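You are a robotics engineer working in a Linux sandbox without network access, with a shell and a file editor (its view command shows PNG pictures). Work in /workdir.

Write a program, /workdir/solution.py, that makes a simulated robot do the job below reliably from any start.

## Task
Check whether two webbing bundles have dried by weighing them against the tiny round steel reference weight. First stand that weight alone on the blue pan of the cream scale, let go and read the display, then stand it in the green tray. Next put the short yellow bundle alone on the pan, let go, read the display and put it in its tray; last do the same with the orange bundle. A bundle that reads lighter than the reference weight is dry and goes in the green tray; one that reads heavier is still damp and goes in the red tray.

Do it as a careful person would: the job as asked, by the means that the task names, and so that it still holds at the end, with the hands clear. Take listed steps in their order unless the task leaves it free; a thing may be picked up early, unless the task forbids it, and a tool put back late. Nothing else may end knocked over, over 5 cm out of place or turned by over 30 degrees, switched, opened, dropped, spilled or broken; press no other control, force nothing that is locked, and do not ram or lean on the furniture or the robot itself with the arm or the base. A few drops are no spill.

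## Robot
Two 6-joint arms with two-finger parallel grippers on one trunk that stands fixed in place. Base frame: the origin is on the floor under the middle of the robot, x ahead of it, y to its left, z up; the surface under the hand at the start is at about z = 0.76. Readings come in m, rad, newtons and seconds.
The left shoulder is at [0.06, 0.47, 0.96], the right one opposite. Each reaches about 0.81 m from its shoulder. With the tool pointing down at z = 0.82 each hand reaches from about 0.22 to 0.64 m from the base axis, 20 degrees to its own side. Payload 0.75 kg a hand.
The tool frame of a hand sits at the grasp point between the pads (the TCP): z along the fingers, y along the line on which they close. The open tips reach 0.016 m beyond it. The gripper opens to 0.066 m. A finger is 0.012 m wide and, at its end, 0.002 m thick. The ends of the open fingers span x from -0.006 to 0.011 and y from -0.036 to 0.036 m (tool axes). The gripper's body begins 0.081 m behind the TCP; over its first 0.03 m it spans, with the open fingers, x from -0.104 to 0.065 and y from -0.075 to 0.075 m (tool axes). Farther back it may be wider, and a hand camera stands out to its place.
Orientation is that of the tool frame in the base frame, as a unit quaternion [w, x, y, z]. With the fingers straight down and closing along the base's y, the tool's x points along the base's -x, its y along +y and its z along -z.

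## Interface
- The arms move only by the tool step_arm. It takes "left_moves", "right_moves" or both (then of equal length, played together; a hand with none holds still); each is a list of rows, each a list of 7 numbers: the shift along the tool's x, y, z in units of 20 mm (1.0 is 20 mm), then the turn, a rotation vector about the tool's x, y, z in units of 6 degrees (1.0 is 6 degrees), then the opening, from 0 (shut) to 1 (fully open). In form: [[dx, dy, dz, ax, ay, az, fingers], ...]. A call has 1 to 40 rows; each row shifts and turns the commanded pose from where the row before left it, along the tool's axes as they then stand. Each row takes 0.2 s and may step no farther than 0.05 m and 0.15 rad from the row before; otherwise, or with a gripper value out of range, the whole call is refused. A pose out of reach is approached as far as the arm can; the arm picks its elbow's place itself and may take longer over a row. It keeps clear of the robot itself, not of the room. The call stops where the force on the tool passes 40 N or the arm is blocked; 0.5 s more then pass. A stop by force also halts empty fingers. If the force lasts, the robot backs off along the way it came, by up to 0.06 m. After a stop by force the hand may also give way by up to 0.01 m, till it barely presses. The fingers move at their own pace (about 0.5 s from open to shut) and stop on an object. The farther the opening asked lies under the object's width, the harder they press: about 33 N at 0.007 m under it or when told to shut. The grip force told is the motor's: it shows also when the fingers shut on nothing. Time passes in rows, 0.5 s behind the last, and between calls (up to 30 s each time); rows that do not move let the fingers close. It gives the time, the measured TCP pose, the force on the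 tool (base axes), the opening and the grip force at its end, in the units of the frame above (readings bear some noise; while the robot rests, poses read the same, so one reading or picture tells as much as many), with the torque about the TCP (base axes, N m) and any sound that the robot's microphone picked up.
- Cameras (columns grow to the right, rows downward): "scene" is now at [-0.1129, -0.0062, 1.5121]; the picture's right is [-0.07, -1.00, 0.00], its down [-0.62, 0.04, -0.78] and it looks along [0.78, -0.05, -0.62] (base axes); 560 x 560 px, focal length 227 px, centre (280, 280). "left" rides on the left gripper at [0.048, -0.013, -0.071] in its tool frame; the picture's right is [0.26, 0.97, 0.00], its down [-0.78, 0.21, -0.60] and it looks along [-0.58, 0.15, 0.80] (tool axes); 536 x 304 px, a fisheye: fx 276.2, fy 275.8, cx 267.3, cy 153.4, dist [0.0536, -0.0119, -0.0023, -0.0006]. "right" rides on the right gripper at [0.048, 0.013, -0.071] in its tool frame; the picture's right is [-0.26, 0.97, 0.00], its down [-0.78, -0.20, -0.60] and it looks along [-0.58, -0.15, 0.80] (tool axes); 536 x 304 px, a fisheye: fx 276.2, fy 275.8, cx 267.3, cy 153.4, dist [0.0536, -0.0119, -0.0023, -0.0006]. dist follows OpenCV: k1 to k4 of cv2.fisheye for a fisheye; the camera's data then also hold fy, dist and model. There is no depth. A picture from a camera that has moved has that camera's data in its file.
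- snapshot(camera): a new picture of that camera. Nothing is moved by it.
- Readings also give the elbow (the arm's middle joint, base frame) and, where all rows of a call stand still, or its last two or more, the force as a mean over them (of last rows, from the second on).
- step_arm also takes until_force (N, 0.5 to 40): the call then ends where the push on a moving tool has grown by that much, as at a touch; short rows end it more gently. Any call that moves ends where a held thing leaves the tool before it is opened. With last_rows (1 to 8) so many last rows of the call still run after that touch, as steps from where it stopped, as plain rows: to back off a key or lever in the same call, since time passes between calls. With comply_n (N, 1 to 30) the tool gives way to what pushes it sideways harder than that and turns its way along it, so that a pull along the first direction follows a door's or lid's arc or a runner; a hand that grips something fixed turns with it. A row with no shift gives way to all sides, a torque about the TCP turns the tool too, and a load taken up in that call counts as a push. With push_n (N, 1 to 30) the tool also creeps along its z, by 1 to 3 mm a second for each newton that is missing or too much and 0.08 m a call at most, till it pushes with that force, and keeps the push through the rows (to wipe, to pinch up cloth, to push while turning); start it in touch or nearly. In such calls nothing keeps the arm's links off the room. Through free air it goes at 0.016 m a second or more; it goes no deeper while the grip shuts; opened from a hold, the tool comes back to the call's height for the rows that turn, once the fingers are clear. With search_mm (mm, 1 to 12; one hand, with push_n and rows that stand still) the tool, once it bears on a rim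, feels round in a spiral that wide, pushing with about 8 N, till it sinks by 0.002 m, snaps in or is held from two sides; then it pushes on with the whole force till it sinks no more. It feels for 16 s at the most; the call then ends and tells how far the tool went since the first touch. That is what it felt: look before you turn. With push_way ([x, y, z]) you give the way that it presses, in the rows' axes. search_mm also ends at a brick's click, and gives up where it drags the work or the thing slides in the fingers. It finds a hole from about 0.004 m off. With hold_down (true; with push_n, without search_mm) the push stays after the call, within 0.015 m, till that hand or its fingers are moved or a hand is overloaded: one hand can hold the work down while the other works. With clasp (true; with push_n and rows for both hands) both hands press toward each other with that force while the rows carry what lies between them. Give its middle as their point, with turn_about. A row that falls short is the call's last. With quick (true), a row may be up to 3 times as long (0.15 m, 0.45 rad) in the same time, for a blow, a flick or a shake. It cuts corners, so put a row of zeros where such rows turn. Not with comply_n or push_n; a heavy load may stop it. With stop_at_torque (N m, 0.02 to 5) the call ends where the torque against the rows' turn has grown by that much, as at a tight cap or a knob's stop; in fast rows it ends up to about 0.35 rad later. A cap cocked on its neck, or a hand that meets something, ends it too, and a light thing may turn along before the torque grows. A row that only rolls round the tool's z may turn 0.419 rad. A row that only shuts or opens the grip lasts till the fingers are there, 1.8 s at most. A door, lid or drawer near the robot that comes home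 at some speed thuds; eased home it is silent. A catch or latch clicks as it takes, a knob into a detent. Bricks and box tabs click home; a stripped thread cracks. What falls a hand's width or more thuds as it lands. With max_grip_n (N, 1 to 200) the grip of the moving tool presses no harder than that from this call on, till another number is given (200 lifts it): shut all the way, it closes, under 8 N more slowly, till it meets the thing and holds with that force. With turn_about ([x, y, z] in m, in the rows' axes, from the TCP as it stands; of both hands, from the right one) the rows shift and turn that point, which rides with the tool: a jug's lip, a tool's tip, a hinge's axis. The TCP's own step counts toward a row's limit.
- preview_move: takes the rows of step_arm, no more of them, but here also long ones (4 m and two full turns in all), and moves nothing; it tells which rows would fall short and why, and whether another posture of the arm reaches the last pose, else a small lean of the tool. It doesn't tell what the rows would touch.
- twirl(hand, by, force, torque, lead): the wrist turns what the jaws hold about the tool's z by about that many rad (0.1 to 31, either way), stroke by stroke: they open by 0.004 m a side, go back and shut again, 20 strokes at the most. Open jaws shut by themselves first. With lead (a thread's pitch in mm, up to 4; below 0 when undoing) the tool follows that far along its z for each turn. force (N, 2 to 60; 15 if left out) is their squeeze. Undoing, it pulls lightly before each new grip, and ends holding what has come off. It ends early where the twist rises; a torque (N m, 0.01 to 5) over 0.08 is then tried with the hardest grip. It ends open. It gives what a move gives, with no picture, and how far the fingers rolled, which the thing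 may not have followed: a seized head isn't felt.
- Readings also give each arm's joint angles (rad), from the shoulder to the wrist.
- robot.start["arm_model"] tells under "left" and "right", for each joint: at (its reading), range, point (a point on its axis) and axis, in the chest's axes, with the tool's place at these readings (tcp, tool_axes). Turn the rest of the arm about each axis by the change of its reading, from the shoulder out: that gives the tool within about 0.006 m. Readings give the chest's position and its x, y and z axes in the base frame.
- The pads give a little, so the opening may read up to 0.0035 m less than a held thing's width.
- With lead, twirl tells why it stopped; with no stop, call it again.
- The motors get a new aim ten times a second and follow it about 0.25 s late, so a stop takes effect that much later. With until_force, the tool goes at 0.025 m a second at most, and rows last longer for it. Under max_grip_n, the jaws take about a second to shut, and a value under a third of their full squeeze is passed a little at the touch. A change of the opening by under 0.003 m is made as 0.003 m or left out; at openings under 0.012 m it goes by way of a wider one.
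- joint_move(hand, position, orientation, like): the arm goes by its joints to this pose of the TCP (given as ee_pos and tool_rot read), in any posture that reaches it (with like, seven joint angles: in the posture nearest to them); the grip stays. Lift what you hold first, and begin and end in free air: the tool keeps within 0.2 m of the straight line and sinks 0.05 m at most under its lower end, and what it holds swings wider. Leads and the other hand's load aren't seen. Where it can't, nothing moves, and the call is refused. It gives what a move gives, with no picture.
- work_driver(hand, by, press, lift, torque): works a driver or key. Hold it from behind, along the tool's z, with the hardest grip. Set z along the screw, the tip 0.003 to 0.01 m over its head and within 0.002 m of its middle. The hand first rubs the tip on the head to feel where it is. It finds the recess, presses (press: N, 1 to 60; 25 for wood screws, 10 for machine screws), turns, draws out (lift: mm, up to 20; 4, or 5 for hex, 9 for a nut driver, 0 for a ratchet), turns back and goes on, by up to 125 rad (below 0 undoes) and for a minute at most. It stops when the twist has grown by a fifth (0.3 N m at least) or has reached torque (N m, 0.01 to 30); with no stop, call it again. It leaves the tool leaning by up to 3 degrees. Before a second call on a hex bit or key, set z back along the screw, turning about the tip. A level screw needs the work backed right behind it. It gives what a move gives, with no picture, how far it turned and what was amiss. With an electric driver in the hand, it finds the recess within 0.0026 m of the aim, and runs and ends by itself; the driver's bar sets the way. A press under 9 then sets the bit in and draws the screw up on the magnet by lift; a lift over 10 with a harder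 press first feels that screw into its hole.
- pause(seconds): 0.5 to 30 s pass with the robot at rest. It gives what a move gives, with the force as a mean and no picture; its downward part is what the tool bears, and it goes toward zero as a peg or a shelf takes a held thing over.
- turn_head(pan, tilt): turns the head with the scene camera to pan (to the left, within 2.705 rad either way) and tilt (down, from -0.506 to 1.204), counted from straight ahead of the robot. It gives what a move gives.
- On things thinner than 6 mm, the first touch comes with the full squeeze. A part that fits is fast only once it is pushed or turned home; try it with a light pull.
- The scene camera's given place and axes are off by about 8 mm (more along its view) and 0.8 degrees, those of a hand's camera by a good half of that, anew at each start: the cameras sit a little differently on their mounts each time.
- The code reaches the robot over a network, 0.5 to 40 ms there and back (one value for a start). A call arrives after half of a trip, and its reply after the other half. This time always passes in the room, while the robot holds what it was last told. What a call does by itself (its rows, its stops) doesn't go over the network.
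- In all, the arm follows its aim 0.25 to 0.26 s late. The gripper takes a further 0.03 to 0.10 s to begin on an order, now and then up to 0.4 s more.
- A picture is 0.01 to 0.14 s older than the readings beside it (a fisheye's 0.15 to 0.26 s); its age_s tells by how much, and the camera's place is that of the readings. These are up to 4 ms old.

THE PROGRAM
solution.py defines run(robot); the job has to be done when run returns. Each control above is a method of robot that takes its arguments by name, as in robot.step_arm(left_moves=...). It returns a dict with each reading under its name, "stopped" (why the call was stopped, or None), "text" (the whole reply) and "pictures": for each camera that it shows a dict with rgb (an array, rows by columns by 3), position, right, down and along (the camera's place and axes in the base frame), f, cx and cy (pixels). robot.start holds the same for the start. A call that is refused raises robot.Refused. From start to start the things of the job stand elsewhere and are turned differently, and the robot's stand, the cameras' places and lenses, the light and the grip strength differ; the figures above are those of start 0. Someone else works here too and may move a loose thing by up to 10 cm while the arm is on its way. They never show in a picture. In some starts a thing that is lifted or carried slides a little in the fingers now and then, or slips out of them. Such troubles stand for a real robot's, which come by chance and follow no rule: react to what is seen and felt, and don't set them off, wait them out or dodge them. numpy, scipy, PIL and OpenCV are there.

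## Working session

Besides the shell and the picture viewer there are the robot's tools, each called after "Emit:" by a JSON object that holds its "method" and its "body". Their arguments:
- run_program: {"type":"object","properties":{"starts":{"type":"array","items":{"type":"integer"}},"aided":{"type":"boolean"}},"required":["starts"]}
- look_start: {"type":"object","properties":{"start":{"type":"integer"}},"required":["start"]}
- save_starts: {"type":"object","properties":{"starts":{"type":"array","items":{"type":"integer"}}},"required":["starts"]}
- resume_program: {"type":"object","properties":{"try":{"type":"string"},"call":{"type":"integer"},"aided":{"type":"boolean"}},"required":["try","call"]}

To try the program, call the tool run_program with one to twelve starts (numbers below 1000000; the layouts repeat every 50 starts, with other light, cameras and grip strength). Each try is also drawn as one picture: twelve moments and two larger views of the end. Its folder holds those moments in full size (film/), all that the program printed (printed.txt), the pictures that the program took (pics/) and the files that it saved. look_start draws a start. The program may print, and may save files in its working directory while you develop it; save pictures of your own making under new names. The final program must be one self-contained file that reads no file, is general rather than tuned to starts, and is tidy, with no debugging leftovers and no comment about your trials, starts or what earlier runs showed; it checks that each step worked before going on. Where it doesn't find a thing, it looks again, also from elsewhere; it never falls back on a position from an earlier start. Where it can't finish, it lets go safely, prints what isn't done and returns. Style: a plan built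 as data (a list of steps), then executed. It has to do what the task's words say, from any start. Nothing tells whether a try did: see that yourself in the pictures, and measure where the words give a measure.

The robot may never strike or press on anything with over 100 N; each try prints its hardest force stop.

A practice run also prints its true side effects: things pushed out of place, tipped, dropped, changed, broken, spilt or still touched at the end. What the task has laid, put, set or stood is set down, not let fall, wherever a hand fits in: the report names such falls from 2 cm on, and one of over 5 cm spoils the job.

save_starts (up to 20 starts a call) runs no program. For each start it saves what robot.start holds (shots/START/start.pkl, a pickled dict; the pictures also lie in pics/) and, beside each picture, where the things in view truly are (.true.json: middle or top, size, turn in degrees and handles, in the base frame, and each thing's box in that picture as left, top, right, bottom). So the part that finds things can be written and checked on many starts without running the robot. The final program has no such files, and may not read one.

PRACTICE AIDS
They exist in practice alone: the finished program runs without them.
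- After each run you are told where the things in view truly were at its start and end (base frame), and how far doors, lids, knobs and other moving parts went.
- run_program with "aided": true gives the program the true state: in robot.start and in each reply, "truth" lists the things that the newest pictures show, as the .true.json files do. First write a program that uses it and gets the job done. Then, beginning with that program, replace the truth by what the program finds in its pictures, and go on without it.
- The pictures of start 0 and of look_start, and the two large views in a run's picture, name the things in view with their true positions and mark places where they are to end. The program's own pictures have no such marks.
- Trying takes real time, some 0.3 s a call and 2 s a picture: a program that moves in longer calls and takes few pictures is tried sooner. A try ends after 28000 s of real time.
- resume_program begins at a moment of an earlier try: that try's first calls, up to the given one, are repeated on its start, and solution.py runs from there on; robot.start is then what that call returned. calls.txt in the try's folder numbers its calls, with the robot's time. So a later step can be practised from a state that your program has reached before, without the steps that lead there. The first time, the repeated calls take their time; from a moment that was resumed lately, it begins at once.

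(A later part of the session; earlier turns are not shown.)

```bash
cd /workdir && cat src/h_job.py
```

```text
# ------------------------------------------------------------------ the job

class Setback(Exception):
    """Something went amiss that another attempt may put right."""


class Unfinished(Exception):
    """A step cannot be done."""


class Job:
    def __init__(self, robot):
        self.robot, self.belief = robot, Belief()
        self.arms = {hand: Arm(robot, hand) for hand in HANDS}
        self.hand, self.parked = "right", set()
        self.grams, self.homes = {}, {}
        self.held, self.grip = None, None
        self.failed, self.detours = [], Counter()
        for hand, arm in self.arms.items():
            mount = inverse(arm.tool) @ Picture(hand, robot.start["pictures"][hand]).given_pose
            self.belief.reset(hand + " camera", mount, [0.004, 0.004, 0.005, 0.006, 0.006, 0.006])

    # ---- steps of the plan

    def survey(self):
        """Find the scale, the trays and the things, and learn how the hand cameras sit."""
        for hand, arm in self.arms.items():
            arm.jump(shift(*PARKED[hand]) @ pointing(0, 0))
            self.parked.add(hand)
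        for picture in self.overviews():
            if not self.belief.knows("scale"):
                self.belief = find_scale(self.belief, picture) or self.belief
            for name in TRAYS + BUNDLES:
                self.belief = see_box(self.belief, picture, name) or self.belief
            if all(self.belief.knows(name) for name in ("scale",) + TRAYS):
                self.belief.clutter = find_clutter(self.belief, picture)
                break
        else:
            raise Unfinished("the scale or a tray is not to be seen")
        for hand in HANDS:
            self.attempt(self.study_fingers, hand)

    def put(self, name, place):
        """Stand or lay a thing on the scale or in a tray, and see that it stays there."""
        self.detours.clear()
        for _ in range(6):
            self.attempt(self.carry, name, place, times=8)
            self.attempt(self.confirm, name, place)
            if self.rests(name, place):
                self.homes[name] = place
                return print(f"{name}: set down, {place}")
        raise Unfinished(f"{name} does not stay in its place")

    def read(self, name):
        for _ in range(2):
            self.grams[name] = self.attempt(self.read_scale)
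            if self.grams[name]:
                return print(f"{name}: reads {self.grams[name]} g")
            self.put(name, "scale")
        raise Unfinished("the display shows no steady weight")

    def sort(self, name):
        if self.grams[name] == self.grams["weight"]:
            raise Unfinished(f"{name} reads the same as the reference weight")
        self.put(name, "green" if self.grams[name] < self.grams["weight"] else "red")

    def finish(self):
        """See that everything is still in its tray, and take the hands away."""
        self.attempt(self.find_trays)
        for name in reversed(LOADS):
            self.attempt(self.find, name)
            if not self.rests(name, self.homes[name]):
                self.put(name, self.homes[name])
        self.attempt(self.park)

    def give_up(self):
        """Set down what is held, on the scale or else right where it is, and take the hands away."""
        try:
            if self.held:
                self.attempt(self.land, Aim("scale"), times=2)
        except Unfinished:
            if self.held:
                self.attempt(self.lay_down, 0.4, times=2)
        self.attempt(self.park)

    def attempt(self, action, *arguments, times=3):
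        for _ in range(times):
            try:
                return action(*arguments)
            except (Setback, self.robot.Refused) as setback:
                reason = str(setback)
                print("setback:", reason)
                self.back_off()
        raise Unfinished(reason)

    # ---- moving

    @property
    def arm(self):
        return self.arms[self.hand]

    @property
    def tool(self):
        """Where the tool at work truly is, as far as is known."""
        return forward(self.hand, self.arm.joints + self.belief.joint_errors(self.hand))

    def use(self, hand):
        if hand != self.hand:
            self.park()
            self.hand = hand

    def park(self):
        if self.hand not in self.parked:
            self.travel(shift(*PARKED[self.hand]) @ pointing(0, 0))
            self.parked.add(self.hand)

    def postures(self, tools):
        """The joint readings at which the tool truly has these frames."""
        return joints_for(self.hand, within_reach(self.hand, np.array(tools))) - self.belief.joint_errors(self.hand)

    def drive(self, corners, speed, free=True):
        before = self.arm.joints
        self.parked.discard(self.hand)
        stopped = self.arm.follow(corners, speed, free)
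        travel = np.abs(self.arm.joints - before)
        self.belief.loosen(self.hand, JOINT_PLAY + JOINT_DRIFT * np.minimum(travel + 0.15 * travel.sum(), 1.2))
        if self.held and self.arm.opening < 0.012:
            raise Setback(f"{self.let_go(Belief.SHIFTED)} has slipped out of the fingers")
        if stopped:
            raise Setback(f"the {self.hand} arm stopped: {stopped}")

    def move(self, goal, free=True, slack=0.011):
        """Move the tool gently along a straight line; it must not be held up by more than the slack."""
        start = self.tool
        self.drive(np.vstack([self.arm.joints, self.postures(line(start, goal))]), GENTLE, free)
        if start[2, 3] > goal[2, 3] and self.tool[2, 3] > goal[2, 3] + slack:
            raise Setback(f"the {self.hand} hand met something on its way down")

    def travel(self, goal):
        """Move the tool up, across and down, no higher than it takes to clear everything."""
        start, room, points = self.tool, Room(self.belief), hand_points(FULL_OPENING)
        if self.held:
            points = np.vstack([points, placed(self.belief.pose(self.held), EDGES[self.held])])
        for height in np.arange(min(start[2, 3], goal[2, 3]), 1.2, 0.01):
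            ends = np.array([raised(end, max(height - end[2, 3], 0)) for end in (start, goal)])
            across = np.linspace(*joints_for(self.hand, within_reach(self.hand, ends)), 40)
            if room.gap(placed(forward(self.hand, across), points)).min() > (0.042 if self.held else 0.03):
                break
        corners = line(start, ends[0]) + [ends[1]] + line(ends[1], goal)
        self.drive(np.vstack([self.arm.joints, self.postures(corners)]), BRISK)

    def feel_down(self, depth, points, level):
        """Lower the tool in short steps until these points of it rest on a level. Gives how far off that was believed."""
        start, read = self.tool, self.arm.tool[2, 3]
        steps = self.postures([raised(start, -drop) for drop in np.arange(0, depth, 0.004)])
        for k in range(1, len(steps)):
            self.drive(steps[k - 1:k + 1], GENTLE, free=False)
            if self.arm.tool[2, 3] - (read - 0.004 * k) > 0.0055:
                self.arm.relax()
                return placed(self.tool, points)[:, 2].min() - level
        raise Setback(f"the {self.hand} hand felt no surface under it")

    def back_off(self):
        """Rise out of whatever the hand is in, and take up the command afresh."""
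        lift = np.clip(TABLE_Z + 0.16 - self.tool[2, 3], 0.04, 0.08)
        try:
            self.move(raised(self.tool, lift), free=False)
        except (Setback, self.robot.Refused) as setback:
            print("setback:", setback)
        try:
            self.arm.jump(forward(self.hand, self.arm.joints + self.arm.lead(self.arm.joints)))
        except self.robot.Refused as refusal:
            print("setback:", refusal)

    def open_to(self, opening):
        if abs(self.arm.fingers - opening) > 0.001 and self.arm.set_fingers(opening):
            raise Setback("the fingers met something as they moved")

    # ---- looking

    def snapshot(self, camera):
        data = self.robot.snapshot(camera=camera)["pictures"][camera]
        for name in TRAYS + LOADS:
            self.belief.loosen(name, Belief.SLIDING if name == self.held else Belief.CREEPING)
        return Picture(camera, data, self.arm.joints, self.arm.opening)

    def overviews(self):
        """Pictures of the table from the head, turned a new way for each."""
        for pan, tilt in ((0.0, 0.95), (-0.35, 0.85), (0.35, 0.85)):
            self.park()
            self.robot.turn_head(pan=pan, tilt=tilt)
            self.robot.pause(seconds=0.5)
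            yield self.snapshot("scene")

    def look(self, name, search=False, landmarks=TRAYS + BUNDLES):
        """Take a picture with the hand at work and learn from it. Gives the picture if it shows the thing."""
        picture = self.snapshot(self.hand)
        for other in () if self.belief.covers("scale", self.tool[:3, 3]) else landmarks:
            if other != name and self.belief.knows(other) and other != self.held:
                self.belief = see(self.belief, picture, other, search=False) or self.belief
        seen = see(self.belief, picture, name, search)
        self.belief = seen or self.belief
        return picture if seen else None

    def position(self, name):
        return middle_of(name, self.belief.pose(name))

    def rests(self, name, place):
        return self.belief.covers(place, self.position(name)) and not self.askew(name)

    def hidden(self, name):
        """Whether something stands between a thing and the camera at work."""
        camera = self.tool @ self.belief.pose(self.hand + " camera")
        return self.belief.leeway(camera, self.position(name)[None], (name,))[0] < 0.007

    def askew(self, name):
        return self.belief.toppled(name) or self.belief.leaning[name]

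    def visit(self, name, count, like=None, spot=None):
        """Take the hand at work to one viewpoint of a thing after another; with a spot, to wide views of that."""
        if spot is not None:
            target, gaze = np.r_[spot[:2], self.belief.level(spot) + 0.02], WIDE_GAZE
        elif name == "scale":
            target, gaze = placed(self.belief.pose(name), DISPLAY).mean(0), GAZE[name]
        else:
            target, gaze = self.position(name) + SIZE[name] * [0, 0, 0.1], GAZE.get(name, WIDE_GAZE)
        if like is None:
            like = shift(*target) @ pointing(np.arctan2(*(target - SHOULDER[self.hand])[1::-1]), 0.2)
        for tool in islice(viewpoints(self.belief, self.hand, name, target, gaze, like), count):
            self.travel(tool)
            self.open_to(FULL_OPENING)
            yield tool

    def study_fingers(self, hand):
        """Learn how a hand's camera sits, from its open fingers against the nearer tray."""
        self.use(hand)
        tray = min(TRAYS, key=lambda name: np.linalg.norm(self.position(name) - SHOULDER[hand]))
        for _ in self.visit(tray, 4):
            picture = self.snapshot(hand)
            studied = see_fingers(self.belief, picture)
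            if studied:
                self.belief = see_box(studied, picture, tray) or studied
                return
        raise Setback(f"the {hand} camera does not show its fingers clearly")

    def seen_at_rest(self, name):
        """Look until two pictures running show a thing in the same place."""
        picture = self.look(name, search=True)
        if picture:
            self.belief = see_crates(self.belief, picture)
        for _ in range(5 if picture else 0):
            before = inverse(self.tool) @ self.belief.pose(name)
            self.robot.pause(seconds=0.6)
            if not self.look(name, search=True, landmarks=()):
                break
            now = inverse(self.tool) @ self.belief.pose(name)
            if not has_moved(name, before, now, 0.006 if self.askew(name) else 0.003):
                return True
        return False

    def inspect(self, name, grip=None):
        """See a thing from close by, where it is believed to be; with a grip, from much the same side."""
        self.use(grip.hand if grip else hand_for(self.belief, self.position(name)))
        like = self.belief.pose(name) @ grip.tool if grip else None
        return any(self.seen_at_rest(name) for _ in self.visit(name, 2, like))

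    def leads(self, name, spots):
        """Spots to search for a thing: those given, those that the head camera suggests, and then the whole bench."""
        yield from spots
        for picture in islice(self.overviews(), 2):
            if name == "weight":
                hints = dark_spots(self.belief, picture)[:1]
            else:
                hints = [rectangle_round(self.belief, picture, patch, TABLE_Z + 0.05)[:3, 3]
                         for patch in islice(patches(self.belief, picture, name), 2)]
            spots = spots + hints
            yield from hints
        bench = grid(np.arange(0.35, 0.6, 0.12), np.arange(WORKSPACE[0, 1] + 0.1, WORKSPACE[1, 1], 0.16), [TABLE_Z])
        bench = bench[Room(self.belief, without=tuple(SIZE)).gap(bench[:, None] + [0, 0, 0.02]) > 0]
        beside = grid([-0.14, -0.07, 0.0], np.array([-1, 1]) * (SIZE["scale"][1] / 2 + 0.022), [0.0])
        bench = np.vstack([bench, placed(self.belief.pose("scale"), beside)])
        yield from sorted(bench, key=lambda spot: np.linalg.norm(spot - (spots[0] if spots else self.tool[:3, 3])))

    def find(self, name, grip=None):
        """See a thing from close by: where it is believed to be, or else wherever a search turns it up."""
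        last = [self.position(name)] if self.belief.knows(name) else []
        if last and self.inspect(name, grip):
            return
        for sides in (1, 2):
            self.belief.forget(name)
            for spot in self.leads(name, last):
                self.use(hand_for(self.belief, spot))
                if any(self.look(name, search=True) for _ in self.visit(name, sides, spot=spot)) and self.inspect(name):
                    return
                self.belief.forget(name)
        raise Unfinished(f"{name} is not to be seen")

    def find_trays(self):
        """See from the head where the trays stand now."""
        missing = set(TRAYS)
        for picture in self.overviews():
            for name in sorted(missing):
                seen = see_box(self.belief, picture, name)
                if seen:
                    self.belief = seen
                    missing.remove(name)
            if not missing:
                return
        raise Setback("a tray is not to be seen")

    def confirm(self, name, place):
        """See how a thing that was set down has come to rest, and that its tray is where it was believed to be."""
        picture = self.look(name)
        if place in TRAYS and not (picture and see_box(self.belief, picture, place, search=False)):
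            self.find_trays()
        if not picture:
            self.find(name)

    def read_scale(self):
        """Read the display, with the hand well off the pan, until two readings running agree."""
        for _ in self.visit("scale", 3):
            before = None
            for _ in range(4):
                self.robot.pause(seconds=1.0)
                picture = self.look("scale", landmarks=())
                grams = read_display(self.belief, picture) if picture else None
                if grams is None:
                    break
                if grams == before:
                    return grams
                before = grams
        return None

    # ---- taking and setting down

    def carry(self, name, place):
        """Bring a thing to a place or, where that is too hard, to where it can be taken afresh."""
        if self.held:
            return self.land(Aim("scale", HANDS, self.grip.aim.on_side))
        self.take(name, place)
        self.land(self.grip.aim)
        self.detours[self.grip.aim] += 1

    def choose_grip(self, name, place):
        aims = {aim: cost * (1 + self.detours[aim]) for aim, cost in ways_to(self.belief, name, place).items()}
        return best_grip(self.belief, name, aims, self.failed)

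    def take(self, name, place):
        if not self.belief.knows(name):
            self.find(name)
        self.find(name, self.choose_grip(name, place))
        self.grip = grip = self.choose_grip(name, place)
        if not grip:
            raise Setback(f"no hand can take {name} from where it lies")
        self.use(grip.hand)
        self.close_in(name, grip)
        self.arm.set_fingers(0.0)
        if not section(name, self.belief.on_side[name])[0] - 0.008 < self.arm.opening < grip.opening - 2 * grip.gap + 0.008:
            if self.arm.opening > 0.004:
                self.open_to(grip.opening)
            raise Setback(f"the fingers did not close on {name}")
        self.held, self.failed = name, []
        self.belief.reset(name, inverse(self.tool) @ self.belief.pose(name), Belief.SLIDING, holder=self.hand)
        self.move(raised(self.tool, 0.03))

    def close_in(self, name, grip):
        """Come down on a thing in stages, with a look and a correction at each, until it lies between the fingers."""
        planned, footing, fingers = self.belief.pose(name), self.belief.footing(name), both_fingers(grip.opening)
        up = unit(np.cross(footing[:3, 1], np.cross([0, 0, 1], footing[:3, 1])))
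        tips = placed(inverse(footing) @ planned @ grip.tool, fingers)[:, 2].reshape(2, -1).min(1)
        depths = section(name, self.belief.on_side[name])[1] - tips
        hover = (depths.max() + 0.007) / (up @ footing[:3, 2])

        def goal(lift):
            return shift(*lift * up) @ self.belief.pose(name) @ grip.tool

        def check(landmarks):
            accounted_for = self.look(name, landmarks=landmarks) or self.hidden(name)
            if not accounted_for or has_moved(name, planned, self.belief.pose(name), 0.024):
                raise Setback(f"{name} is not seen where it was")

        self.failed.append(goal(0))
        self.travel(standing_back(goal(hover), 0.045))
        self.open_to(grip.opening)
        check(TRAYS)
        self.move(goal(hover + 0.015))
        for _ in range(4):
            check(())
            lift = (self.tool - goal(0))[:3, 3] @ up
            miss = step_between(self.tool, goal(lift))
            if (lift < hover + 0.005 and abs(miss[0]) < 0.004 and abs(miss[5]) < 0.04
                    and abs(miss[1]) < max(0.35 * grip.gap, 0.0012)):
                break
            self.move(goal(hover), slack=0.008)
        by_touch = (self.belief.toppled(name) or depths.min() < 0.012) and not self.belief.leaning[name]
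        for lift in (hover - 0.016, 0.006 * by_touch):
            self.move(goal(lift), free=False, slack=0.006)
        if by_touch:
            error = self.feel_down(0.03, fingers, footing[2, 3])
            if error > 0.009:
                raise Setback(f"a finger met something on the way down to {name}")
            self.belief.touched(self.hand, self.arm.joints, self.tool[2, 3] - error)

    def let_go(self, spread):
        """Believe the held thing to rest on whatever lies under it."""
        name, self.held = self.held, None
        self.belief = self.belief.supposing(name, self.tool @ self.belief.pose(name), spread)
        return name

    def land(self, aim):
        """Carry the held thing over a place, lower it until it rests there, and let go."""
        name = self.held
        self.look(name, landmarks=())
        _, spot = Landing(self.belief, name, aim).best(self.hand, inverse(self.belief.pose(name)), self.grip.opening)

        def goal(lift):
            return raised(floor_of(self.belief, aim.place)[0] @ spot @ inverse(self.belief.pose(name)), lift)

        *hovers, near = (0.165, 0.095, 0.02) if aim.place in TRAYS else (0.055, 0.035)
        for lift in hovers:
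            self.travel(goal(lift))
            self.look(name, landmarks=TRAYS)
        before = self.belief.pose(name)
        self.move(goal(near))
        if name in BUNDLES and aim.place in TRAYS:
            if not self.look(name, landmarks=()) or has_moved(name, before, self.belief.pose(name), 0.017):
                raise Setback(f"{name} has shifted in the fingers on its way down")
        self.lay_down(near + 0.035)

    def lay_down(self, depth):
        """Lower the held thing until it rests, then open and rise."""
        name, pose = self.held, self.belief.pose(self.held)
        corners = placed(pose, box_corners(*SIZE[name]))
        error = self.feel_down(depth, corners, self.belief.level(middle_of(name, self.tool @ pose)))
        self.belief.touched(self.hand, self.arm.joints, self.tool[2, 3] - error)
        self.let_go(Belief.SETTLED)
        self.open_to(self.grip.opening)
        self.move(raised(self.tool, min(section(name, self.belief.on_side[name])[1], 0.04) + 0.01))


def line(start, goal):
    """Frames along the straight line from one frame to another, without the first."""
    step = step_between(start, goal)
    if np.abs(step).max() < 1e-6:
        return [goal]
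    count = int(np.linalg.norm(step[:3]) / 0.03) + 1
    return [start @ nudge(step * k / count) for k in range(1, count + 1)]


def standing_back(tool, lift):
    """A higher tool frame, drawn back so that its camera keeps in view what lies under the given one."""
    back = 0.025 + lift * np.clip(tool[2, 0] / tool[2, 2], 0, 1)
    return shift(*back * unit(tool[:3, 0] * [1, 1, 0])) @ raised(tool, lift)


def has_moved(name, before, after, tolerance):
    """Whether an end of the weight or a corner of a bundle lies elsewhere."""
    ends = np.array([[0, 0, 0], [0, 0, 1]]) * SIZE[name] if name == "weight" else box_corners(*SIZE[name])
    return np.linalg.norm(placed(before, ends) - placed(after, ends), axis=1).max() > tolerance


def run(robot):
    job = Job(robot)
    for number, (action, *arguments) in enumerate(PLAN):
        try:
            getattr(job, action)(*arguments)
        except (Unfinished, Setback, robot.Refused) as reason:
            print(f"Stopped: {reason}. Not done:", "; ".join(" ".join(step) for step in PLAN[number:]))
            try:
                job.give_up()
            except Unfinished as reason:
                print(f"The hands could not be taken away: {reason}")
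            return
    print("Done:", ", ".join(f"{name} in the {tray} tray" for name, tray in job.homes.items()))
```

```bash
cd /workdir && cat src/a_head.py src/g_arm.py src/d_belief.py
```

```text
"""Weigh two webbing bundles against a steel reference weight and sort them into trays."""
import copy
from collections import Counter
from functools import cached_property
from itertools import islice, product
from typing import NamedTuple

import cv2
import numpy as np
from scipy.spatial.transform import Rotation

# Each step names a method of Job and gives its arguments.
PLAN = [
    ("survey",),
    ("put", "weight", "scale"),
    ("read", "weight"),
    ("put", "weight", "green"),
    ("put", "yellow", "scale"),
    ("read", "yellow"),
    ("sort", "yellow"),
    ("put", "orange", "scale"),
    ("read", "orange"),
    ("sort", "orange"),
    ("finish",),
]

# ------------------------------------------------------------------ what the things are like
# Metres and radians. A thing's frame lies in the middle of its underside, with z up.

TABLE_Z = 0.76
HANDS = ("left", "right")
TRAYS = ("green", "red")
BUNDLES = ("yellow", "orange")
LOADS = ("weight",) + BUNDLES
SIZE = {
    "weight": np.array([0.024, 0.024, 0.040]),
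    "yellow": np.array([0.154, 0.040, 0.025]),
    "orange": np.array([0.190, 0.060, 0.030]),
    "green": np.array([0.232, 0.252, 0.060]),
    "red": np.array([0.232, 0.252, 0.060]),
    "scale": np.array([0.380, 0.310, 0.104]),
}
# The coloured box that shows of a thing. A tray narrows downward; a bundle's white band stands out round its layers.
SHOWN = {"yellow": (0.153, 0.034, 0.024, 0.0015), "orange": (0.190, 0.054, 0.028, 0.002),
         "green": (0.238, 0.259, 0.060, 0.0015), "red": (0.238, 0.259, 0.060, 0.0015)}
BAND_LENGTH = 0.0265
TRAY_WALL, TRAY_FLOOR = 0.009, 0.004
# Crates stand behind the trays; other gear takes up the bench from this far beside the outer tray's middle.
CLUTTER_HEIGHT, FREE_BESIDE_TRAY = 0.12, 0.46
# The middle, from that tray, and the half size of the spare stretch of bench between the two.
SPARE_MIDDLE, SPARE_HALF = (-0.02, -0.29), np.array([0.135, 0.16])
PAN_MIDDLE, PAN_HALF = np.array([0.055, 0.0, 0.104]), np.array([0.133, 0.153])
LEVEL = {"scale": TABLE_Z + PAN_MIDDLE[2], "green": TABLE_Z + TRAY_FLOOR, "red": TABLE_Z + TRAY_FLOOR}
# Least and greatest x and y of the part of the bench that the hands can work on.
WORKSPACE = np.array([[0.265, -0.78], [0.76, 0.62]])
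# Corners of the dark front panel and of the lit display, as the reader sees them, clockwise from top left.
PANEL = np.array([[-107, 133, 88], [-107, -133, 88], [-189, -133, 43], [-189, 133, 43]]) / 1000
DISPLAY = np.array([[-130, 105, 75.7], [-130, -17, 75.7], [-163, -17, 57.5], [-163, 105, 57.5]]) / 1000
# Radius and height of the weight at its foot, the rim of its body, both ends of its neck, and its knob.
FOOT, RIM, COLLAR, NECK, KNOB = np.array([[12, 0], [12, 25], [4.2, 30], [4.2, 34], [8, 40]]) / 1000
# Hue, leeway of the hue (degrees) and least saturation (of 255).
COLOUR = {"green": (128, 26, 60), "red": (1, 11, 90), "orange": (21, 6.5, 95),
          "yellow": (46, 10, 85), "blue": (225, 20, 100)}
# The display's digits. Their pitch and the width of the " g" behind them are shares of the display's width.
DIGIT_PITCH, UNIT_WIDTH = 0.142, 0.234
DIGIT_ART = """
...++#+... ...+++.... ...+##+... ...+#++... .....+#+.. ..+++++++. ...++#+... +#######+. ...+##+... ...++++...
..######+. .+####+... .+######+. .+######+. ....+###.. .+#######. ..######+. +########. .+######+. .+######..
.###..+##. .##+##+... .##+..+##. +##+..###. ...+####.. .+#+...... .+##..+#+. ......+##. .##+..+##. .##+..###.
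.##+...##. ....##+... ......+##. ......+##. ...##+##.. .##+...... .##+...... .....+##.. .##+..+##. +##...+##.
.##....##+ ....##+... ......###. .....+##+. ..##..##.. .#######.. .##+++++.. .....##+.. .+##++##+. +##...+##+
.##....##+ ....##+... ....+###.. ...+###+.. .##...##.. .########. +########. ....##+... ..+#####.. .###.+###+
.##....##+ ....##.... ...+##+... ....++##+. +#+...##.. .......##+ +##+..+##+ ...+##.... .##+..+##. .+#######+
.##+...##. ....##.... ..+##+.... ......+##. #########+ .......### .##....##+ ...##+.... +##....##+ ......+##.
.##+..+##. ....##.... .###...... +##...+##+ +#+######+ .++....##+ .##+...##+ ..+##+.... +##....##+ ..+...+##.
.+##++##+. .++####++. +####++++. .###++###. .....+##.. .###++###. .+##++###. ..+##..... .###..###. .###++##+.
..+####+.. .########. +########. ..#####+.. ......##.. ..+#####.. ..+####+.. ..+##..... ..######.. ..+####...
"""

# ------------------------------------------------------------------ what the robot is like

SHOULDER = {"left": np.array([0.06, 0.47, 0.96]), "right": np.array([0.06, -0.47, 0.96])}
UPPER_ARM, FOREARM, WRIST_TO_TCP = np.array([0.06, 0.0, 0.3]), 0.3, 0.2
FULL_OPENING = 0.066
# Outline of an open finger as the hand camera sees it, in the tool frame.
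FINGER_OUTLINE = np.array([[13.7, 45.9, -10], [8.4, 33, 17.6], [-2, 33, 17.6], [-16.2, 36.6, -25]]) / 1000
# Cuts through a finger along the tool's z: z, least x, greatest x, thickness.
FINGER_CUTS = np.array([[17.6, -2, 8.5, 2], [0, -8, 12, 9], [-20, -15, 16, 17], [-40, -22, 22, 23],
                        [-55, -28, 28, 26], [-75, -30, 30, 26]]) / 1000
# Least and greatest corner of the gripper's rail, its camera, the bracket opposite and the wrist.
HAND_BLOCKS = np.array([[[-25, -75, -100], [25, 75, -75]], [[30, -35, -100], [65, 35, -70]],
                        [[-110, -35, -150], [-60, 35, -100]], [[-40, -40, -240], [40, 40, -100]]]) / 1000
PINCH = np.array([0.003, 0.0, 0.010])
LONGEST_REACH = 0.59
# How far the command has to lead each joint for it to move, backward and forward: with the wrist at its usual
# distance from the shoulder, and more for each metre beyond that.
JOINT_LAG = np.array([[-3, -42, -14, -3, -5, -3], [3, -4, 2, 3, 4, 4]]) / 1000
USUAL_REACH, LAG_BY_REACH = 0.4, np.array([[0, -75, 0, 0, 0, 0], [0, -35, 0, 0, 0, 0]]) / 1000
# Spread of the joints' errors at first, and what one radian of travel and one short move add to it.
JOINT_ERROR = np.array([25, 15, 25, 45, 40, 70]) / 1000
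JOINT_DRIFT = np.array([25, 20, 25, 40, 40, 45]) / 1000
JOINT_PLAY = np.array([2, 2, 3, 5, 5, 7]) / 1000
# The range in which each joint is at ease, and how far beyond it begins to be strained.
JOINT_EASE = np.array([[-1.4, -1.0, 1.05, -0.6, 0.8, -2.5], [1.4, 0.8, 2.3, 0.6, 1.75, 2.5]])
JOINT_GIVE = np.array([0.5, 0.3, 0.35, 0.8, 0.35, 0.22])
PARKED = {"left": (0.27, 0.42, 1.08), "right": (0.27, -0.42, 1.08)}
# How a hand camera looks at a thing: from how far, and at what angle above its axis.
GAZE = {"weight": (0.17, 0.2), "yellow": (0.23, 0.1), "orange": (0.26, 0.1), "scale": (0.2, 0.3)}
WIDE_GAZE, HAND_SIGHT = (0.28, 0.1), 0.36
# Metres a row.
BRISK, GENTLE = 0.022, 0.007


# ------------------------------------------------------------------ moving an arm

class Arm:
    """One arm, steered joint by joint so that each joint's friction can be allowed for. All angles are as read."""

    def __init__(self, robot, hand):
        self.robot, self.hand = robot, hand
        self.lag, self.fingers = JOINT_LAG.copy(), FULL_OPENING
        self._note(robot.start)
        self.command = self.joints

    def _note(self, reply):
        axes = Rotation.from_quat(np.roll(reply[self.hand + "_tool_rot"], -1)).as_matrix()
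        self.tool = frame(reply[self.hand + "_ee_pos"], axes)
        self.joints, self.opening = joints_for(self.hand, self.tool), reply[self.hand + "_opening"]

    def lead(self, joints, way=0.0):
        """How far the command has to lie off these joint angles, for joints that go backward (-1) to forward (1)."""
        wrist = (forward(self.hand, joints) @ shift(z=-WRIST_TO_TCP))[:3, 3] - SHOULDER[self.hand]
        backward, onward = self.lag + LAG_BY_REACH * (np.hypot(*wrist[:2]) - USUAL_REACH)
        return ((1 - way) * backward + (1 + way) * onward) / 2

    def jump(self, tool):
        """Go to a pose by the robot's own joint move, after which the command is known exactly."""
        orientation = np.roll(Rotation.from_matrix(tool[:3, :3]).as_quat(), 1)
        self._note(self.robot.joint_move(hand=self.hand, position=tool[:3, 3].tolist(), orientation=orientation.tolist()))
        self.command = joints_for(self.hand, tool)

    def _rows_needed(self, a, b, speed):
        step = step_between(forward(self.hand, a), forward(self.hand, b))
        return int(max(np.linalg.norm(step[:3]) / speed, np.abs(b - a).max() / (4 * speed),
                       np.linalg.norm(step[3:]) / (4 * speed))) + 1

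    def _send(self, commands, still=2):
        """Play joint commands as rows. Gives the reason if the arm stopped short."""
        path = [self.command]
        for command in commands:
            path += list(np.linspace(path[-1], command, self._rows_needed(path[-1], command, 0.033) + 1)[1:])
        tools = forward(self.hand, np.array(path + path[-1:] * still))
        units = np.repeat([0.02, np.radians(6)], 3)
        rows = [[*(step_between(a, b) / units).tolist(), float(self.fingers / FULL_OPENING)]
                for a, b in zip(tools, tools[1:])]
        for first in range(0, len(rows), 40):
            reply = self.robot.step_arm(**{self.hand + "_moves": rows[first:first + 40]})
            self._note(reply)
            stopped = reply["stopped"] or ("out of reach" if "out of reach" in reply["text"] else None)
            if stopped:
                self.command = self.joints
                return stopped
        self.command = path[-1]
        return None

    def follow(self, corners, speed, free=True):
        """Move through joint postures, each joint led by its lag. In free air the lags are learnt on the way."""
        commands, lead, way = [], self.command - corners[0], np.zeros(6)
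        for a, b in zip(corners, corners[1:]):
            way = np.clip((b - a) / 0.001, -1, 1)
            if np.abs(self.lead(a, way) - lead).max() > 0.008:
                commands.append(a + self.lead(a, 0.85 * way))
            lead = self.lead(b, way)
            commands += list(np.linspace(a + self.lead(a, way), b + lead, self._rows_needed(a, b, speed) + 1)[1:])
        stopped = self._send(commands)
        short = corners[-1] - self.joints
        if free and not stopped and np.abs(short).max() < 0.02:
            self.lag += 0.6 * short * np.array([way == -1, way == 1])
            self.lag = np.sort(np.clip(self.lag, JOINT_LAG - 0.018, JOINT_LAG + 0.018), axis=0)
        return stopped

    def relax(self):
        """Stay in place and stop pushing."""
        return self._send([self.joints + self.lead(self.joints)], still=1)

    def set_fingers(self, opening):
        self.fingers = opening
        return self._send([], still=6)


# ------------------------------------------------------------------ what is known, and how well

class Belief:
    """A Kalman filter over where things stand, how the cameras sit, and how far the joints are off their readings."""

    PARTS = HANDS + ("left camera", "right camera", "scene camera") + tuple(SIZE)
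    SLOT = {name: np.arange(6 * k, 6 * k + 6) for k, name in enumerate(PARTS)}
    SETTLED = np.array([0.004, 0.004, 0.0004, 0.004, 0.004, 0.06])
    GLIMPSED = np.array([0.012, 0.012, 0.0004, 0.004, 0.004, 0.1])
    SHIFTED = np.array([0.05, 0.05, 0.0004, 0.004, 0.004, 0.5])
    ASKEW = np.array([0.04, 0.04, 0.04, 0.2, 0.4, 0.4])
    CREEPING = np.array([0.0005, 0.0005, 0.0, 0.0, 0.0, 0.004])
    SLIDING = np.array([0.003, 0.003, 0.003, 0.05, 0.05, 0.05])

    def __init__(self):
        self.mean, self.covariance = np.zeros(6 * len(self.PARTS)), np.eye(6 * len(self.PARTS))
        self.base, self.holder, self.clutter = {}, {}, []
        self.on_side, self.leaning = dict.fromkeys(SIZE, False), dict.fromkeys(SIZE, False)
        for hand in HANDS:
            self.reset(hand, None, JOINT_ERROR)
        self.reset("scene camera", np.eye(4), [0.006, 0.006, 0.012, 0.012, 0.012, 0.012])

    def copy(self):
        return copy.deepcopy(self)

    def reset(self, name, pose, spread, holder=None):
        """Forget a part and start anew from a pose; that of a held thing is given in its holder's tool frame."""
        slot = self.SLOT[name]
        self.base[name], self.holder[name], self.mean[slot] = pose, holder, 0
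        self.covariance[slot], self.covariance[:, slot] = 0, 0
        self.loosen(name, spread)

    def loosen(self, name, spread):
        """Grow less sure of a part. The weight is round, so its turn about its own axis is left alone."""
        if name in LOADS:
            spread = np.abs(spread.reshape(2, 3) @ posture(name, self.on_side[name])[:3, :3]).ravel()
        if name == "weight":
            spread[5] = 1e-5
        self.covariance[self.SLOT[name], self.SLOT[name]] += np.square(spread)

    def supposing(self, name, pose, spread=SHIFTED, leaning=False):
        """The belief that a thing has come to rest near this pose: flat on the surface under it, or leaning."""
        result = self.copy()
        if name in BUNDLES:
            middle = shift(z=SIZE[name][2] / 2)
            if pose[2, 1] + pose[2, 2] < 0:
                pose = pose @ middle @ turn("x", np.pi) @ inverse(middle)
            result.on_side[name], result.leaning[name] = bool(pose[2, 1] > pose[2, 2]), leaning
        elif name == "weight":
            result.on_side[name] = bool(pose[2, 2] < 0.7)
        if not leaning:
            rest = posture(name, result.on_side[name])
            if result.toppled(name):
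                spot, ahead = (pose @ shift(z=RIM[1] / 2))[:3, 3], pose[:2, 2]
            else:
                spot, ahead = middle_of(name, pose), pose[:2, 0]
            level = self.level(spot) if name in LOADS else TABLE_Z
            pose = shift(*spot[:2], level) @ turn("z", np.arctan2(ahead[1], ahead[0])) @ rest
        result.reset(name, pose, spread)
        return result

    def forget(self, name):
        self.base.pop(name, None)

    def knows(self, name):
        return name in self.base

    def pose(self, name, mean=None):
        return self.base[name] @ nudge((self.mean if mean is None else mean)[self.SLOT[name]])

    def footing(self, name):
        """Frame of the face that a thing rests on."""
        return self.pose(name) @ inverse(posture(name, self.on_side[name]))

    def toppled(self, name):
        return name == "weight" and self.on_side[name]

    def joint_errors(self, hand):
        return self.mean[self.SLOT[hand]]

    def camera(self, picture, mean=None):
        """Frame of the camera that took a picture."""
        mean = self.mean if mean is None else mean
        pose = self.pose(picture.camera + " camera", mean)
        if picture.camera == "scene":
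            return picture.given_pose @ pose
        return forward(picture.camera, picture.joints + mean[self.SLOT[picture.camera]]) @ pose

    def _rides_along(self, picture, name):
        return name == "fingers" or self.holder[name] == picture.camera

    def view(self, picture, name, mean=None):
        """Frame of a thing, or of the camera's own fingers, in the camera's frame."""
        pose = np.eye(4) if name == "fingers" else self.pose(name, mean)
        if self._rides_along(picture, name):
            return inverse(self.pose(picture.camera + " camera", mean)) @ pose
        return inverse(self.camera(picture, mean)) @ pose

    def refined(self, picture, name, misfit, noise, tolerances):
        """The belief that best explains a misfit (pixels, as a function of the view), and what that costs.

        All pixels together count like a dozen independent ones with the given noise; those beyond
        the tolerance, which shrinks from round to round, count for little.
        """
        parts = [picture.camera + " camera"] + [name] * (name != "fingers")
        if picture.camera != "scene" and not self._rides_along(picture, name):
            parts.append(picture.camera)
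        slots = np.concatenate([self.SLOT[part] for part in parts])
        gain = self.covariance[:, slots] @ inverse(np.linalg.cholesky(self.covariance[np.ix_(slots, slots)])).T
        z, identity, small = np.zeros(len(slots)), np.eye(len(slots)), 1e-5
        for tolerance in tolerances:
            mean = self.mean + gain @ z
            view = self.view(picture, name, mean)
            errors = misfit(view)
            by_view = np.array([misfit(view @ nudge(small * axis)) - errors for axis in np.eye(6)]).T / small
            steps = inverse(view) @ [self.view(picture, name, mean + small * column) for column in gain.T] / small
            slopes = by_view @ steps[:, [0, 1, 2, 2, 0, 1], [3, 3, 3, 1, 2, 0]].T
            worth = min(1.0, 12 / max(len(errors), 1)) / noise ** 2
            weights = worth / (1 + (errors / tolerance) ** 2)
            curvature = identity + slopes.T @ (weights[:, None] * slopes)
            z = z - np.linalg.solve(curvature, z + slopes.T @ (weights * errors))
        result = self.copy()
        result.mean = self.mean + gain @ z
        result.covariance = self.covariance - gain @ (identity - inverse(curvature)) @ gain.T
        errors = misfit(result.view(picture, name))
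        return result, z @ z + worth * tolerance ** 2 * np.log1p((errors / tolerance) ** 2).sum()

    def touched(self, hand, joints, height):
        """Learn from a touch that the tool, at these joint readings, truly has this height."""
        slot, small = self.SLOT[hand], 1e-5
        heights = forward(hand, joints + self.mean[slot] + small * np.eye(7, 6, -1))[:, 2, 3]
        slopes = (heights[1:] - heights[0]) / small
        link = self.covariance[:, slot] @ slopes
        gain = link / (slopes @ link[slot] + 0.003 ** 2)
        self.mean = self.mean + gain * (height - heights[0])
        self.covariance = self.covariance - np.outer(gain, link)

    def on_level(self, picture, pixels, height):
        """Where the rays of pixels meet a level plane; far away for those that do not."""
        camera = self.camera(picture)
        rays = picture.rays(pixels) @ camera[:3, :3].T
        return camera[:3, 3] + rays * ((height - camera[2, 3]) / np.minimum(rays[:, 2], -1e-3))[:, None]

    def covers(self, place, points):
        """Whether points lie over a tray or the scale's pan. Those higher than the pan get the benefit of the doubt."""
        if not self.knows(place):
            return np.zeros(np.shape(points)[:-1], bool)
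        pose = self.pose(place)
        local = (points[..., :2] - pose[:2, 3]) @ pose[:2, :2]
        if place in TRAYS:
            return np.all(np.abs(local) < SIZE[place][:2] / 2, axis=-1)
        return np.all(np.abs(local - PAN_MIDDLE[:2]) < PAN_HALF + 0.015 * (points[..., 2:] > LEVEL[place] - 0.005), axis=-1)

    def level(self, points):
        """Height of the surface that a thing rests on at these points."""
        return np.select([self.covers(place, points) for place in LEVEL], list(LEVEL.values()), TABLE_Z)

    def resting_at(self, picture, name, pixels, rise):
        """Where a thing may rest in plain sight if its part of this height shows at these pixels; and at which."""
        eye, spots, indices = self.camera(picture)[:3, 3], [], []
        for level in {TABLE_Z, *LEVEL.values()}:
            points = self.on_level(picture, pixels, level + rise) - [0, 0, rise]
            near = picture.camera == "scene" or np.linalg.norm(points - eye, axis=1) < HAND_SIGHT
            indices.append(np.flatnonzero((self.level(points) == level) & in_workspace(points) & near))
            spots.append(points[indices[-1]])
        spots, indices = np.vstack(spots), np.concatenate(indices)
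        plain = self.leeway(self.camera(picture), spots + [0, 0, rise], (name,)) > -0.008
        return spots[plain], indices[plain]

    def leeway(self, camera, points, without, short=0.0):
        """How far the lines of sight to points pass from other things, up to a little short of the points."""
        back = unit(camera[:3, 3] - points)
        sights = np.linspace(points + short * back, points + 0.16 * back, 17, axis=1)
        return Room(self, without + ("table",)).gap(sights, enough=0.02)
```

```bash
cd /workdir && cat src/f_plan.py; cat x_drop2.py; ls runs | tail -30
```

```text
# ------------------------------------------------------------------ choosing grips, spots and viewpoints
# Choices are ranked by a cost: under 1 is easy, 4 is tight, and above HOPELESS is not tried.

DETOUR, HOPELESS = 4.0, 25.0
# Going down into a narrow gap, the fingers' slanted edges may ease a loose tray aside by this much of its height.
YIELDING_RIM = 0.025
HAND_BODY = np.vstack([box_edges(*block, 0.02) for block in HAND_BLOCKS])


class Aim(NamedTuple):
    """Where and how a thing is to be set down."""
    place: str
    takers: tuple = ()  # hands of which one has to reach it there
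    on_side: bool = False


class Grip(NamedTuple):
    hand: str
    tool: np.ndarray  # in the thing's frame
    opening: float
    gap: float  # between each open finger and the thing
    aim: Aim
    cost: float


def both_fingers(opening):
    """Points along the edges of both fingers, in the tool frame; the opening may be an array."""
    finger = finger_points(0.0, 1) + np.multiply.outer(opening / 2, [[0, 1, 0]])
    return np.concatenate([finger, finger * [1, -1, 1]], -2)


def hand_points(opening):
    return np.vstack([both_fingers(opening), HAND_BODY])


def raised(frames, lift):
    return shift(z=lift) @ frames


def within_reach(hand, tools):
    """Tool frames, drawn toward the shoulder where the arm would be stretched out."""
    wrists = tools[..., :3, 3] - WRIST_TO_TCP * tools[..., :3, 2] - SHOULDER[hand]
    excess = np.maximum(np.linalg.norm(wrists, axis=-1, keepdims=True) - LONGEST_REACH, 0)
    return shift(*np.moveaxis(-excess * unit(wrists), -1, 0)) @ tools


def hand_for(belief, position):
    return "left" if position[1] > belief.pose("scale")[1, 3] else "right"


def strain(hand, tools):
    """How hard it is for an arm to hold the tool a little above these frames."""
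    joints = joints_for(hand, raised(tools, 0.04))
    return ((np.abs(joints - np.clip(joints, *JOINT_EASE)) / JOINT_GIVE) ** 4).sum(-1) + 0.05 * joints[..., 5] ** 2


def crowding(gap, wanted):
    return 4 * (np.maximum(wanted - gap, 0) / wanted) ** 2 + 1500 * np.maximum(0.001 - gap, 0)


class Room:
    """Everything that stands on the table, as boxes to keep clear of.

    With a spot, all beyond the wall of a tray that holds it is solid, and so are the other trays, less their rims.
    """

    def __init__(self, belief, without=(), spot=None, rim=0.0):
        boxes = [(shift(z=TABLE_Z), np.r_[low, 0], np.r_[high, CLUTTER_HEIGHT])
                 for low, high in belief.clutter if "clutter" not in without]
        if "table" not in without:
            boxes.append((shift(0.8, 0, TABLE_Z - 0.1), *bounds(np.array([1.1, 2.0, 0.1]))))
        for name in SIZE:
            if name in without or not belief.knows(name) or belief.holder[name]:
                continue
            low, high = bounds(SIZE[name])
            if name in TRAYS and (spot is None or belief.covers(name, spot)):
                beyond = [0.0, 0.0, 0.0] if spot is None else [0.05, 0.05, 0.0]
                for wall in np.eye(3, dtype=bool)[:2]:
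                    boxes.append((belief.pose(name), low - beyond, np.where(wall, low + TRAY_WALL, high)))
                    boxes.append((belief.pose(name), np.where(wall, high - TRAY_WALL, low), high + beyond))
            else:
                boxes.append((belief.pose(name), low, high - [0, 0, rim * (name in TRAYS)]))
        self.boxes = [(inverse(pose @ shift(*(low + high) / 2)), (high - low) / 2) for pose, low, high in boxes]

    def gap(self, points, enough=0.06):
        """Least distance of each set of points from the boxes; negative inside one."""
        least = np.full(points.shape[:-2], enough)
        flat = points.reshape(-1, 3)
        extent = grid(*zip(flat.min(0, initial=9), flat.max(0, initial=-9)))
        for into, half in self.boxes:
            corners = placed(into, extent)
            if np.all(corners.min(0) < half + enough) and np.all(corners.max(0) > -half - enough):
                beyond = np.abs(placed(into, points)) - half
                distance = np.linalg.norm(np.maximum(beyond, 0), axis=-1) + np.minimum(beyond.max(-1), 0)
                least = np.minimum(least, distance.min(-1))
        return least


class Surroundings:
    """What a hand has to keep clear of at a thing. Its fingers may come close to a spot where that rests flat."""

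    def __init__(self, belief, name, spot, rim=0.0):
        self.for_body = self.for_fingers = Room(belief, (name,))
        if spot is not None:
            self.for_fingers = Room(belief, (name, "table") + ("scale",) * int(belief.covers("scale", spot)), spot, rim)

    def gap(self, tools, opening):
        return np.minimum(self.for_body.gap(placed(tools, HAND_BODY)),
                          self.for_fingers.gap(placed(tools, both_fingers(opening))))


def grip_shapes(name, on_side):
    """Ways to hold a thing: tool frames over the face it rests on, openings, gaps and what each costs by itself.

    Those that differ only by a turn that leaves the thing the same are given once.
    """
    width, height = section(name, on_side)
    if name in BUNDLES:
        tilt, roll, offset, gap, skew = grid(np.radians(np.arange(-20, 41, 10)), np.radians(span(18, 4.5)), span(0.04, 0.01),
                                             [0.004, 0.007, 0.012] if width < 0.05 else [0.012], [0.0]).T
        across = width * np.cos(roll) + (height - 0.004) * np.abs(np.sin(roll))
        tip_height = max(0.007, height - 0.028) - 0.012 * np.abs(roll)
    elif on_side:
        skews = span(np.pi, np.pi / 24)[1:]
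        skews = skews[np.abs(np.abs(np.sin(skews)) - 0.72) > 0.18]
        tilt, roll, gap, skew = np.vstack([grid(span(0.8, 0.09), [0.0], [0.014], [0, np.pi]),
                                           grid(span(0.8, 0.16), [0.0], [0.007], skews)]).T
        offset, tip_height = 0.002 + 0.0055 * np.sin(skew) ** 2, 0.002
        across = width * np.abs(np.cos(skew)) + np.abs(np.sin(skew)) * (0.02 + 0.02 * np.sin(skew) ** 2)
    else:
        tilt, roll, offset, gap, skew = grid(np.radians([0, 10, 20, 27, 34, 42]), [0.0], [0.0], [0.009, 0.016], [0.0]).T
        across, tip_height = width, 0.006
    opening = np.minimum(across + 2 * gap, FULL_OPENING)
    gap = (opening - across) / 2
    rolled = shift(offset, 0, min(height / 2, 0.015)) @ turn("x", roll)
    slanted = pointing(skew, tilt) @ shift(*-PINCH)
    lowest_tip = placed(rolled @ slanted, both_fingers(opening))[..., 2].min(-1)
    tools = rolled @ shift(z=(tip_height - lowest_tip) / np.cos(roll)) @ slanted
    cost = ((offset * SIZE[name][1] / 0.0014) ** 2 + (roll / 0.25) ** 2 + (roll / 0.27) ** 6 + 0.4 * (tilt / 0.6) ** 2
            + 1.5 * (0.003 / np.maximum(gap, 1e-4)) ** 2 + 4 * np.sin(2 * skew) ** 2 + np.sin(skew) ** 2)
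    return tools, opening, gap, cost


def square(tools):
    """Whether tool frames over a lying thing close square across it."""
    return np.abs(tools[..., 0, 1]) < 0.01


def next_grips(name, poses, aim):
    """For a thing at these poses, the least strain with which a taker grips it with a well-slanted hand, and how."""
    tools, _, _, cost = grip_shapes(name, aim.on_side)
    if name == "weight" and aim.on_side:
        tools = tools[(np.abs(tools[:, 0, 2] + 0.63) < 0.06) & square(tools)]
    else:
        tools = np.concatenate(turn("z", [[0], [np.pi]]) @ tools[(tools[:, 2, 2] > -0.9) & (cost < cost.min() + 0.6)])
    footings = poses @ inverse(posture(name, aim.on_side))
    strains = np.array([np.min([strain(hand, footings @ tool) for hand in aim.takers], axis=0) for tool in tools])
    return strains.min(0), footings @ tools[strains.argmin(0)]


def floor_of(belief, place):
    """Frame and half size of the surface that takes things at a place."""
    if place == "scale":
        return belief.pose(place) @ shift(*PAN_MIDDLE), PAN_HALF - 0.015
    if place == "bench":
        tray = min((belief.pose(name)[:2, 3] for name in TRAYS), key=lambda middle: middle[1])
        return shift(*(tray + SPARE_MIDDLE), TABLE_Z), SPARE_HALF
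    return belief.pose(place) @ shift(z=TRAY_FLOOR), SIZE[place][:2] / 2 - TRAY_WALL


class Landing:
    """The spots at which a thing can be set down on the scale's pan, in a tray or on the spare stretch of bench."""

    def __init__(self, belief, name, aim):
        floor, half = floor_of(belief, aim.place)
        x, y, yaw = grid(span(half[0], 0.015), span(half[1], 0.015), np.arange(24) * np.pi / 12).T
        spots = shift(x, y) @ turn("z", yaw) @ posture(name, aim.on_side)
        edge = (half - np.abs(placed(spots, box_corners(*SIZE[name]))[..., :2])).min((1, 2))
        cost = crowding(edge, 0.025 if aim.place in TRAYS else 0.06 if name == "weight" else 0.03)
        if aim.place in TRAYS and name != LOADS[-1]:
            cost += (1.5 if name == "weight" else 0.4) * np.maximum(1 - np.abs(y) / 0.07, 0) ** 2
        self.spots, self.cost = spots[edge > 0.004], cost[edge > 0.004]
        self.poses, self.around = floor @ self.spots, Surroundings(belief, name, floor[:3, 3])
        others = Room(belief, without=(name, "table") + (() if aim.place == "bench" else ("clutter", "scale") + TRAYS))
        self.cost += crowding(others.gap(placed(self.poses, EDGES[name])), 0.06 if aim.takers else 0.03)
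        if aim.takers:
            taking, tools = next_grips(name, self.poses, aim)
            self.cost += taking + crowding(self.around.gap(tools, section(name, aim.on_side)[0] + 0.014), 0.016)

    def best(self, hand, tool, opening, to_beat=np.inf):
        """Cost and frame (over the place's floor) of the best spot for a thing held with this tool frame."""
        tools = self.poses @ tool
        cost = self.cost + strain(hand, tools)
        order, found = np.argsort(cost), None
        for batch in np.array_split(order, len(order) // 100 + 1):
            if cost[batch[0]] >= to_beat:
                break
            total = cost[batch] + crowding(self.around.gap(tools[batch], opening), 0.028)
            if total.min() < to_beat:
                to_beat, found = total.min(), self.spots[batch[np.argmin(total)]]
        return (np.inf, None) if found is None else (to_beat, found)


def ways_to(belief, name, place):
    """Aims that bring a thing to a place, or to where it is easier to take, with what the detour costs.

    A bundle may stay on its side; the weight has to be stood up in the end.
    """
    taker = (hand_for(belief, belief.pose(place)[:3, 3]),) if place in TRAYS else HANDS
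    on_side = name in BUNDLES and belief.on_side[name]
    aims = {Aim(place, (), on_side): 0.0}
    if place in TRAYS:
        aims[Aim("scale", taker, on_side)] = DETOUR
    if belief.toppled(name):
        aims.update({Aim(spare, HANDS, True): 1.5 * DETOUR for spare in ("bench", "scale")})
    else:
        aims[Aim("bench", HANDS, on_side)] = 1.2 * DETOUR
    return aims


def best_grip(belief, name, aims, failed=()):
    """The grip that serves best both to take a thing and to land it, or None.

    Each aim comes with a cost of its own. Grips count for less if they are like tool frames that have failed.
    """
    footing, into = belief.footing(name), inverse(posture(name, belief.on_side[name]))
    shapes, opening, gap, own_cost = grip_shapes(name, belief.on_side[name])
    count = 2 if name in BUNDLES else 1 if belief.toppled(name) else 24
    headings = turn("z", np.linspace(0, 2 * np.pi, count, endpoint=False))
    tools = footing @ headings[:, None] @ shapes
    spot, crowded = None if belief.leaning[name] else footing[:3, 3], np.inf
    for rim, extra in ((0.0, 0.0), (YIELDING_RIM, 5.0))[:1 + (name == "weight")]:
        around = Surroundings(belief, name, spot, rim)
        crowded = np.minimum(crowded, extra + np.array([crowding(around.gap(row, opening), 0.016) for row in tools]))
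    doubted = sum(2.5 * np.exp(-(((tools - tool) / [0.22, 0.22, 0.22, 0.025]) ** 2).sum((2, 3))) for tool in failed)
    costs = {hand: own_cost + crowded + doubted + strain(hand, tools) for hand in HANDS}
    choices = sorted((cost, hand, k) for hand in HANDS for k, cost in enumerate(costs[hand].min(0)))
    least, best = HOPELESS, None
    for aim, detour in aims.items():
        if choices[0][0] + detour >= least:
            continue
        landing = Landing(belief, name, aim)
        for taking, hand, k in choices:
            if taking + detour + landing.cost.min() >= least:
                break
            if belief.toppled(name) and not (aim.on_side or square(shapes[k])):
                continue
            cost, spot = landing.best(hand, into @ shapes[k], opening[k], least - taking - detour)
            if spot is not None:
                least = taking + detour + cost
                tool = into @ headings[np.argmin(costs[hand][:, k])] @ shapes[k]
                best = Grip(hand, tool, opening[k], gap[k], aim, least)
    return best


def viewpoints(belief, hand, name, target, gaze, like):
    """Tool frames that show a target just above the fingertips: the one most like a given frame, then other ones."""
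    heading, tilt = grid(np.arange(24) * np.pi / 12, np.radians([-10, 0, 10, 20, 30])).T
    mount, axes = belief.pose(hand + " camera"), pointing(heading, tilt)
    sight = placed(mount @ turn("x", gaze[1]), np.linspace([0, 0, 0], [0, 0, gaze[0]], 25))
    tools = shift(*(target - placed(axes, sight)[:, -1]).T) @ axes
    cost = (strain(hand, raised(tools, -0.04)) + 0.5 * ((joints_for(hand, tools) - joints_for(hand, like)) ** 2).sum(1)
            + 2 * (tilt - 0.1) ** 2
            + crowding(Room(belief).gap(placed(tools, hand_points(FULL_OPENING))), 0.04)
            + crowding(Room(belief, without=(name, "table")).gap(placed(tools, sight[:-4])), 0.02))
    while cost.min() < HOPELESS:
        best = np.argmin(cost)
        yield tools[best]
        cost += 30 * (np.cos(heading - heading[best]) > 0.8)
# drop a thing mid-carry, then let the normal code recover; again and again
import sys
sys.path.insert(0, '/workdir')
import devlog, builtins
from devlog import I,true_of
from main import *
def experiment(steps):
  def go(spy):
    rng=np.random.default_rng(int(abs(spy.start['left_ee_pos'][0]*1e4+spy.start['pictures']['scene']['position'][0]*1e5)))
    job=Job(spy); job.survey()
    for name,place in steps:
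      try:
        job.attempt(job.take,name,place,times=5)
        spy.force_drop=f=rng.uniform(.05,.85)
        try: job.land(job.grip.aim)
        except Setback as e: job.back_off()
        spy.pause(seconds=1.5); job.snapshot(job.hand); t=true_of(spy.truth,name)
        msg='DROPPED #%d %s to %s at %.2f: %s'%(spy.n,name,place,f,t and (t['centre'],t['yaw'],t['tilt'])); builtins.print(msg); devlog.print(msg)
        job.put(name,place)
      except Unfinished as e:
        builtins.print('unfinished',e); devlog.print('unfinished',e); job.give_up()
        if name=='weight': break
    job.park()
  return go
def run(robot):
    devlog.run(robot,experiment([('weight','scale'),('weight','green')]*2))
012_start14
012_start27
012_start28
012_start30
012_start33
012_start41
012_start5
013_start1006
013_start1007
013_start1008
013_start1010
014_start1006
014_start1010
015_start1010
016_start11
016_start13
016_start15
016_start16
016_start17
016_start18
017_start14
017_start27
017_start4
017_start54
017_start64
018_start1
018_start2
018_start3
018_start5
019_start14
```

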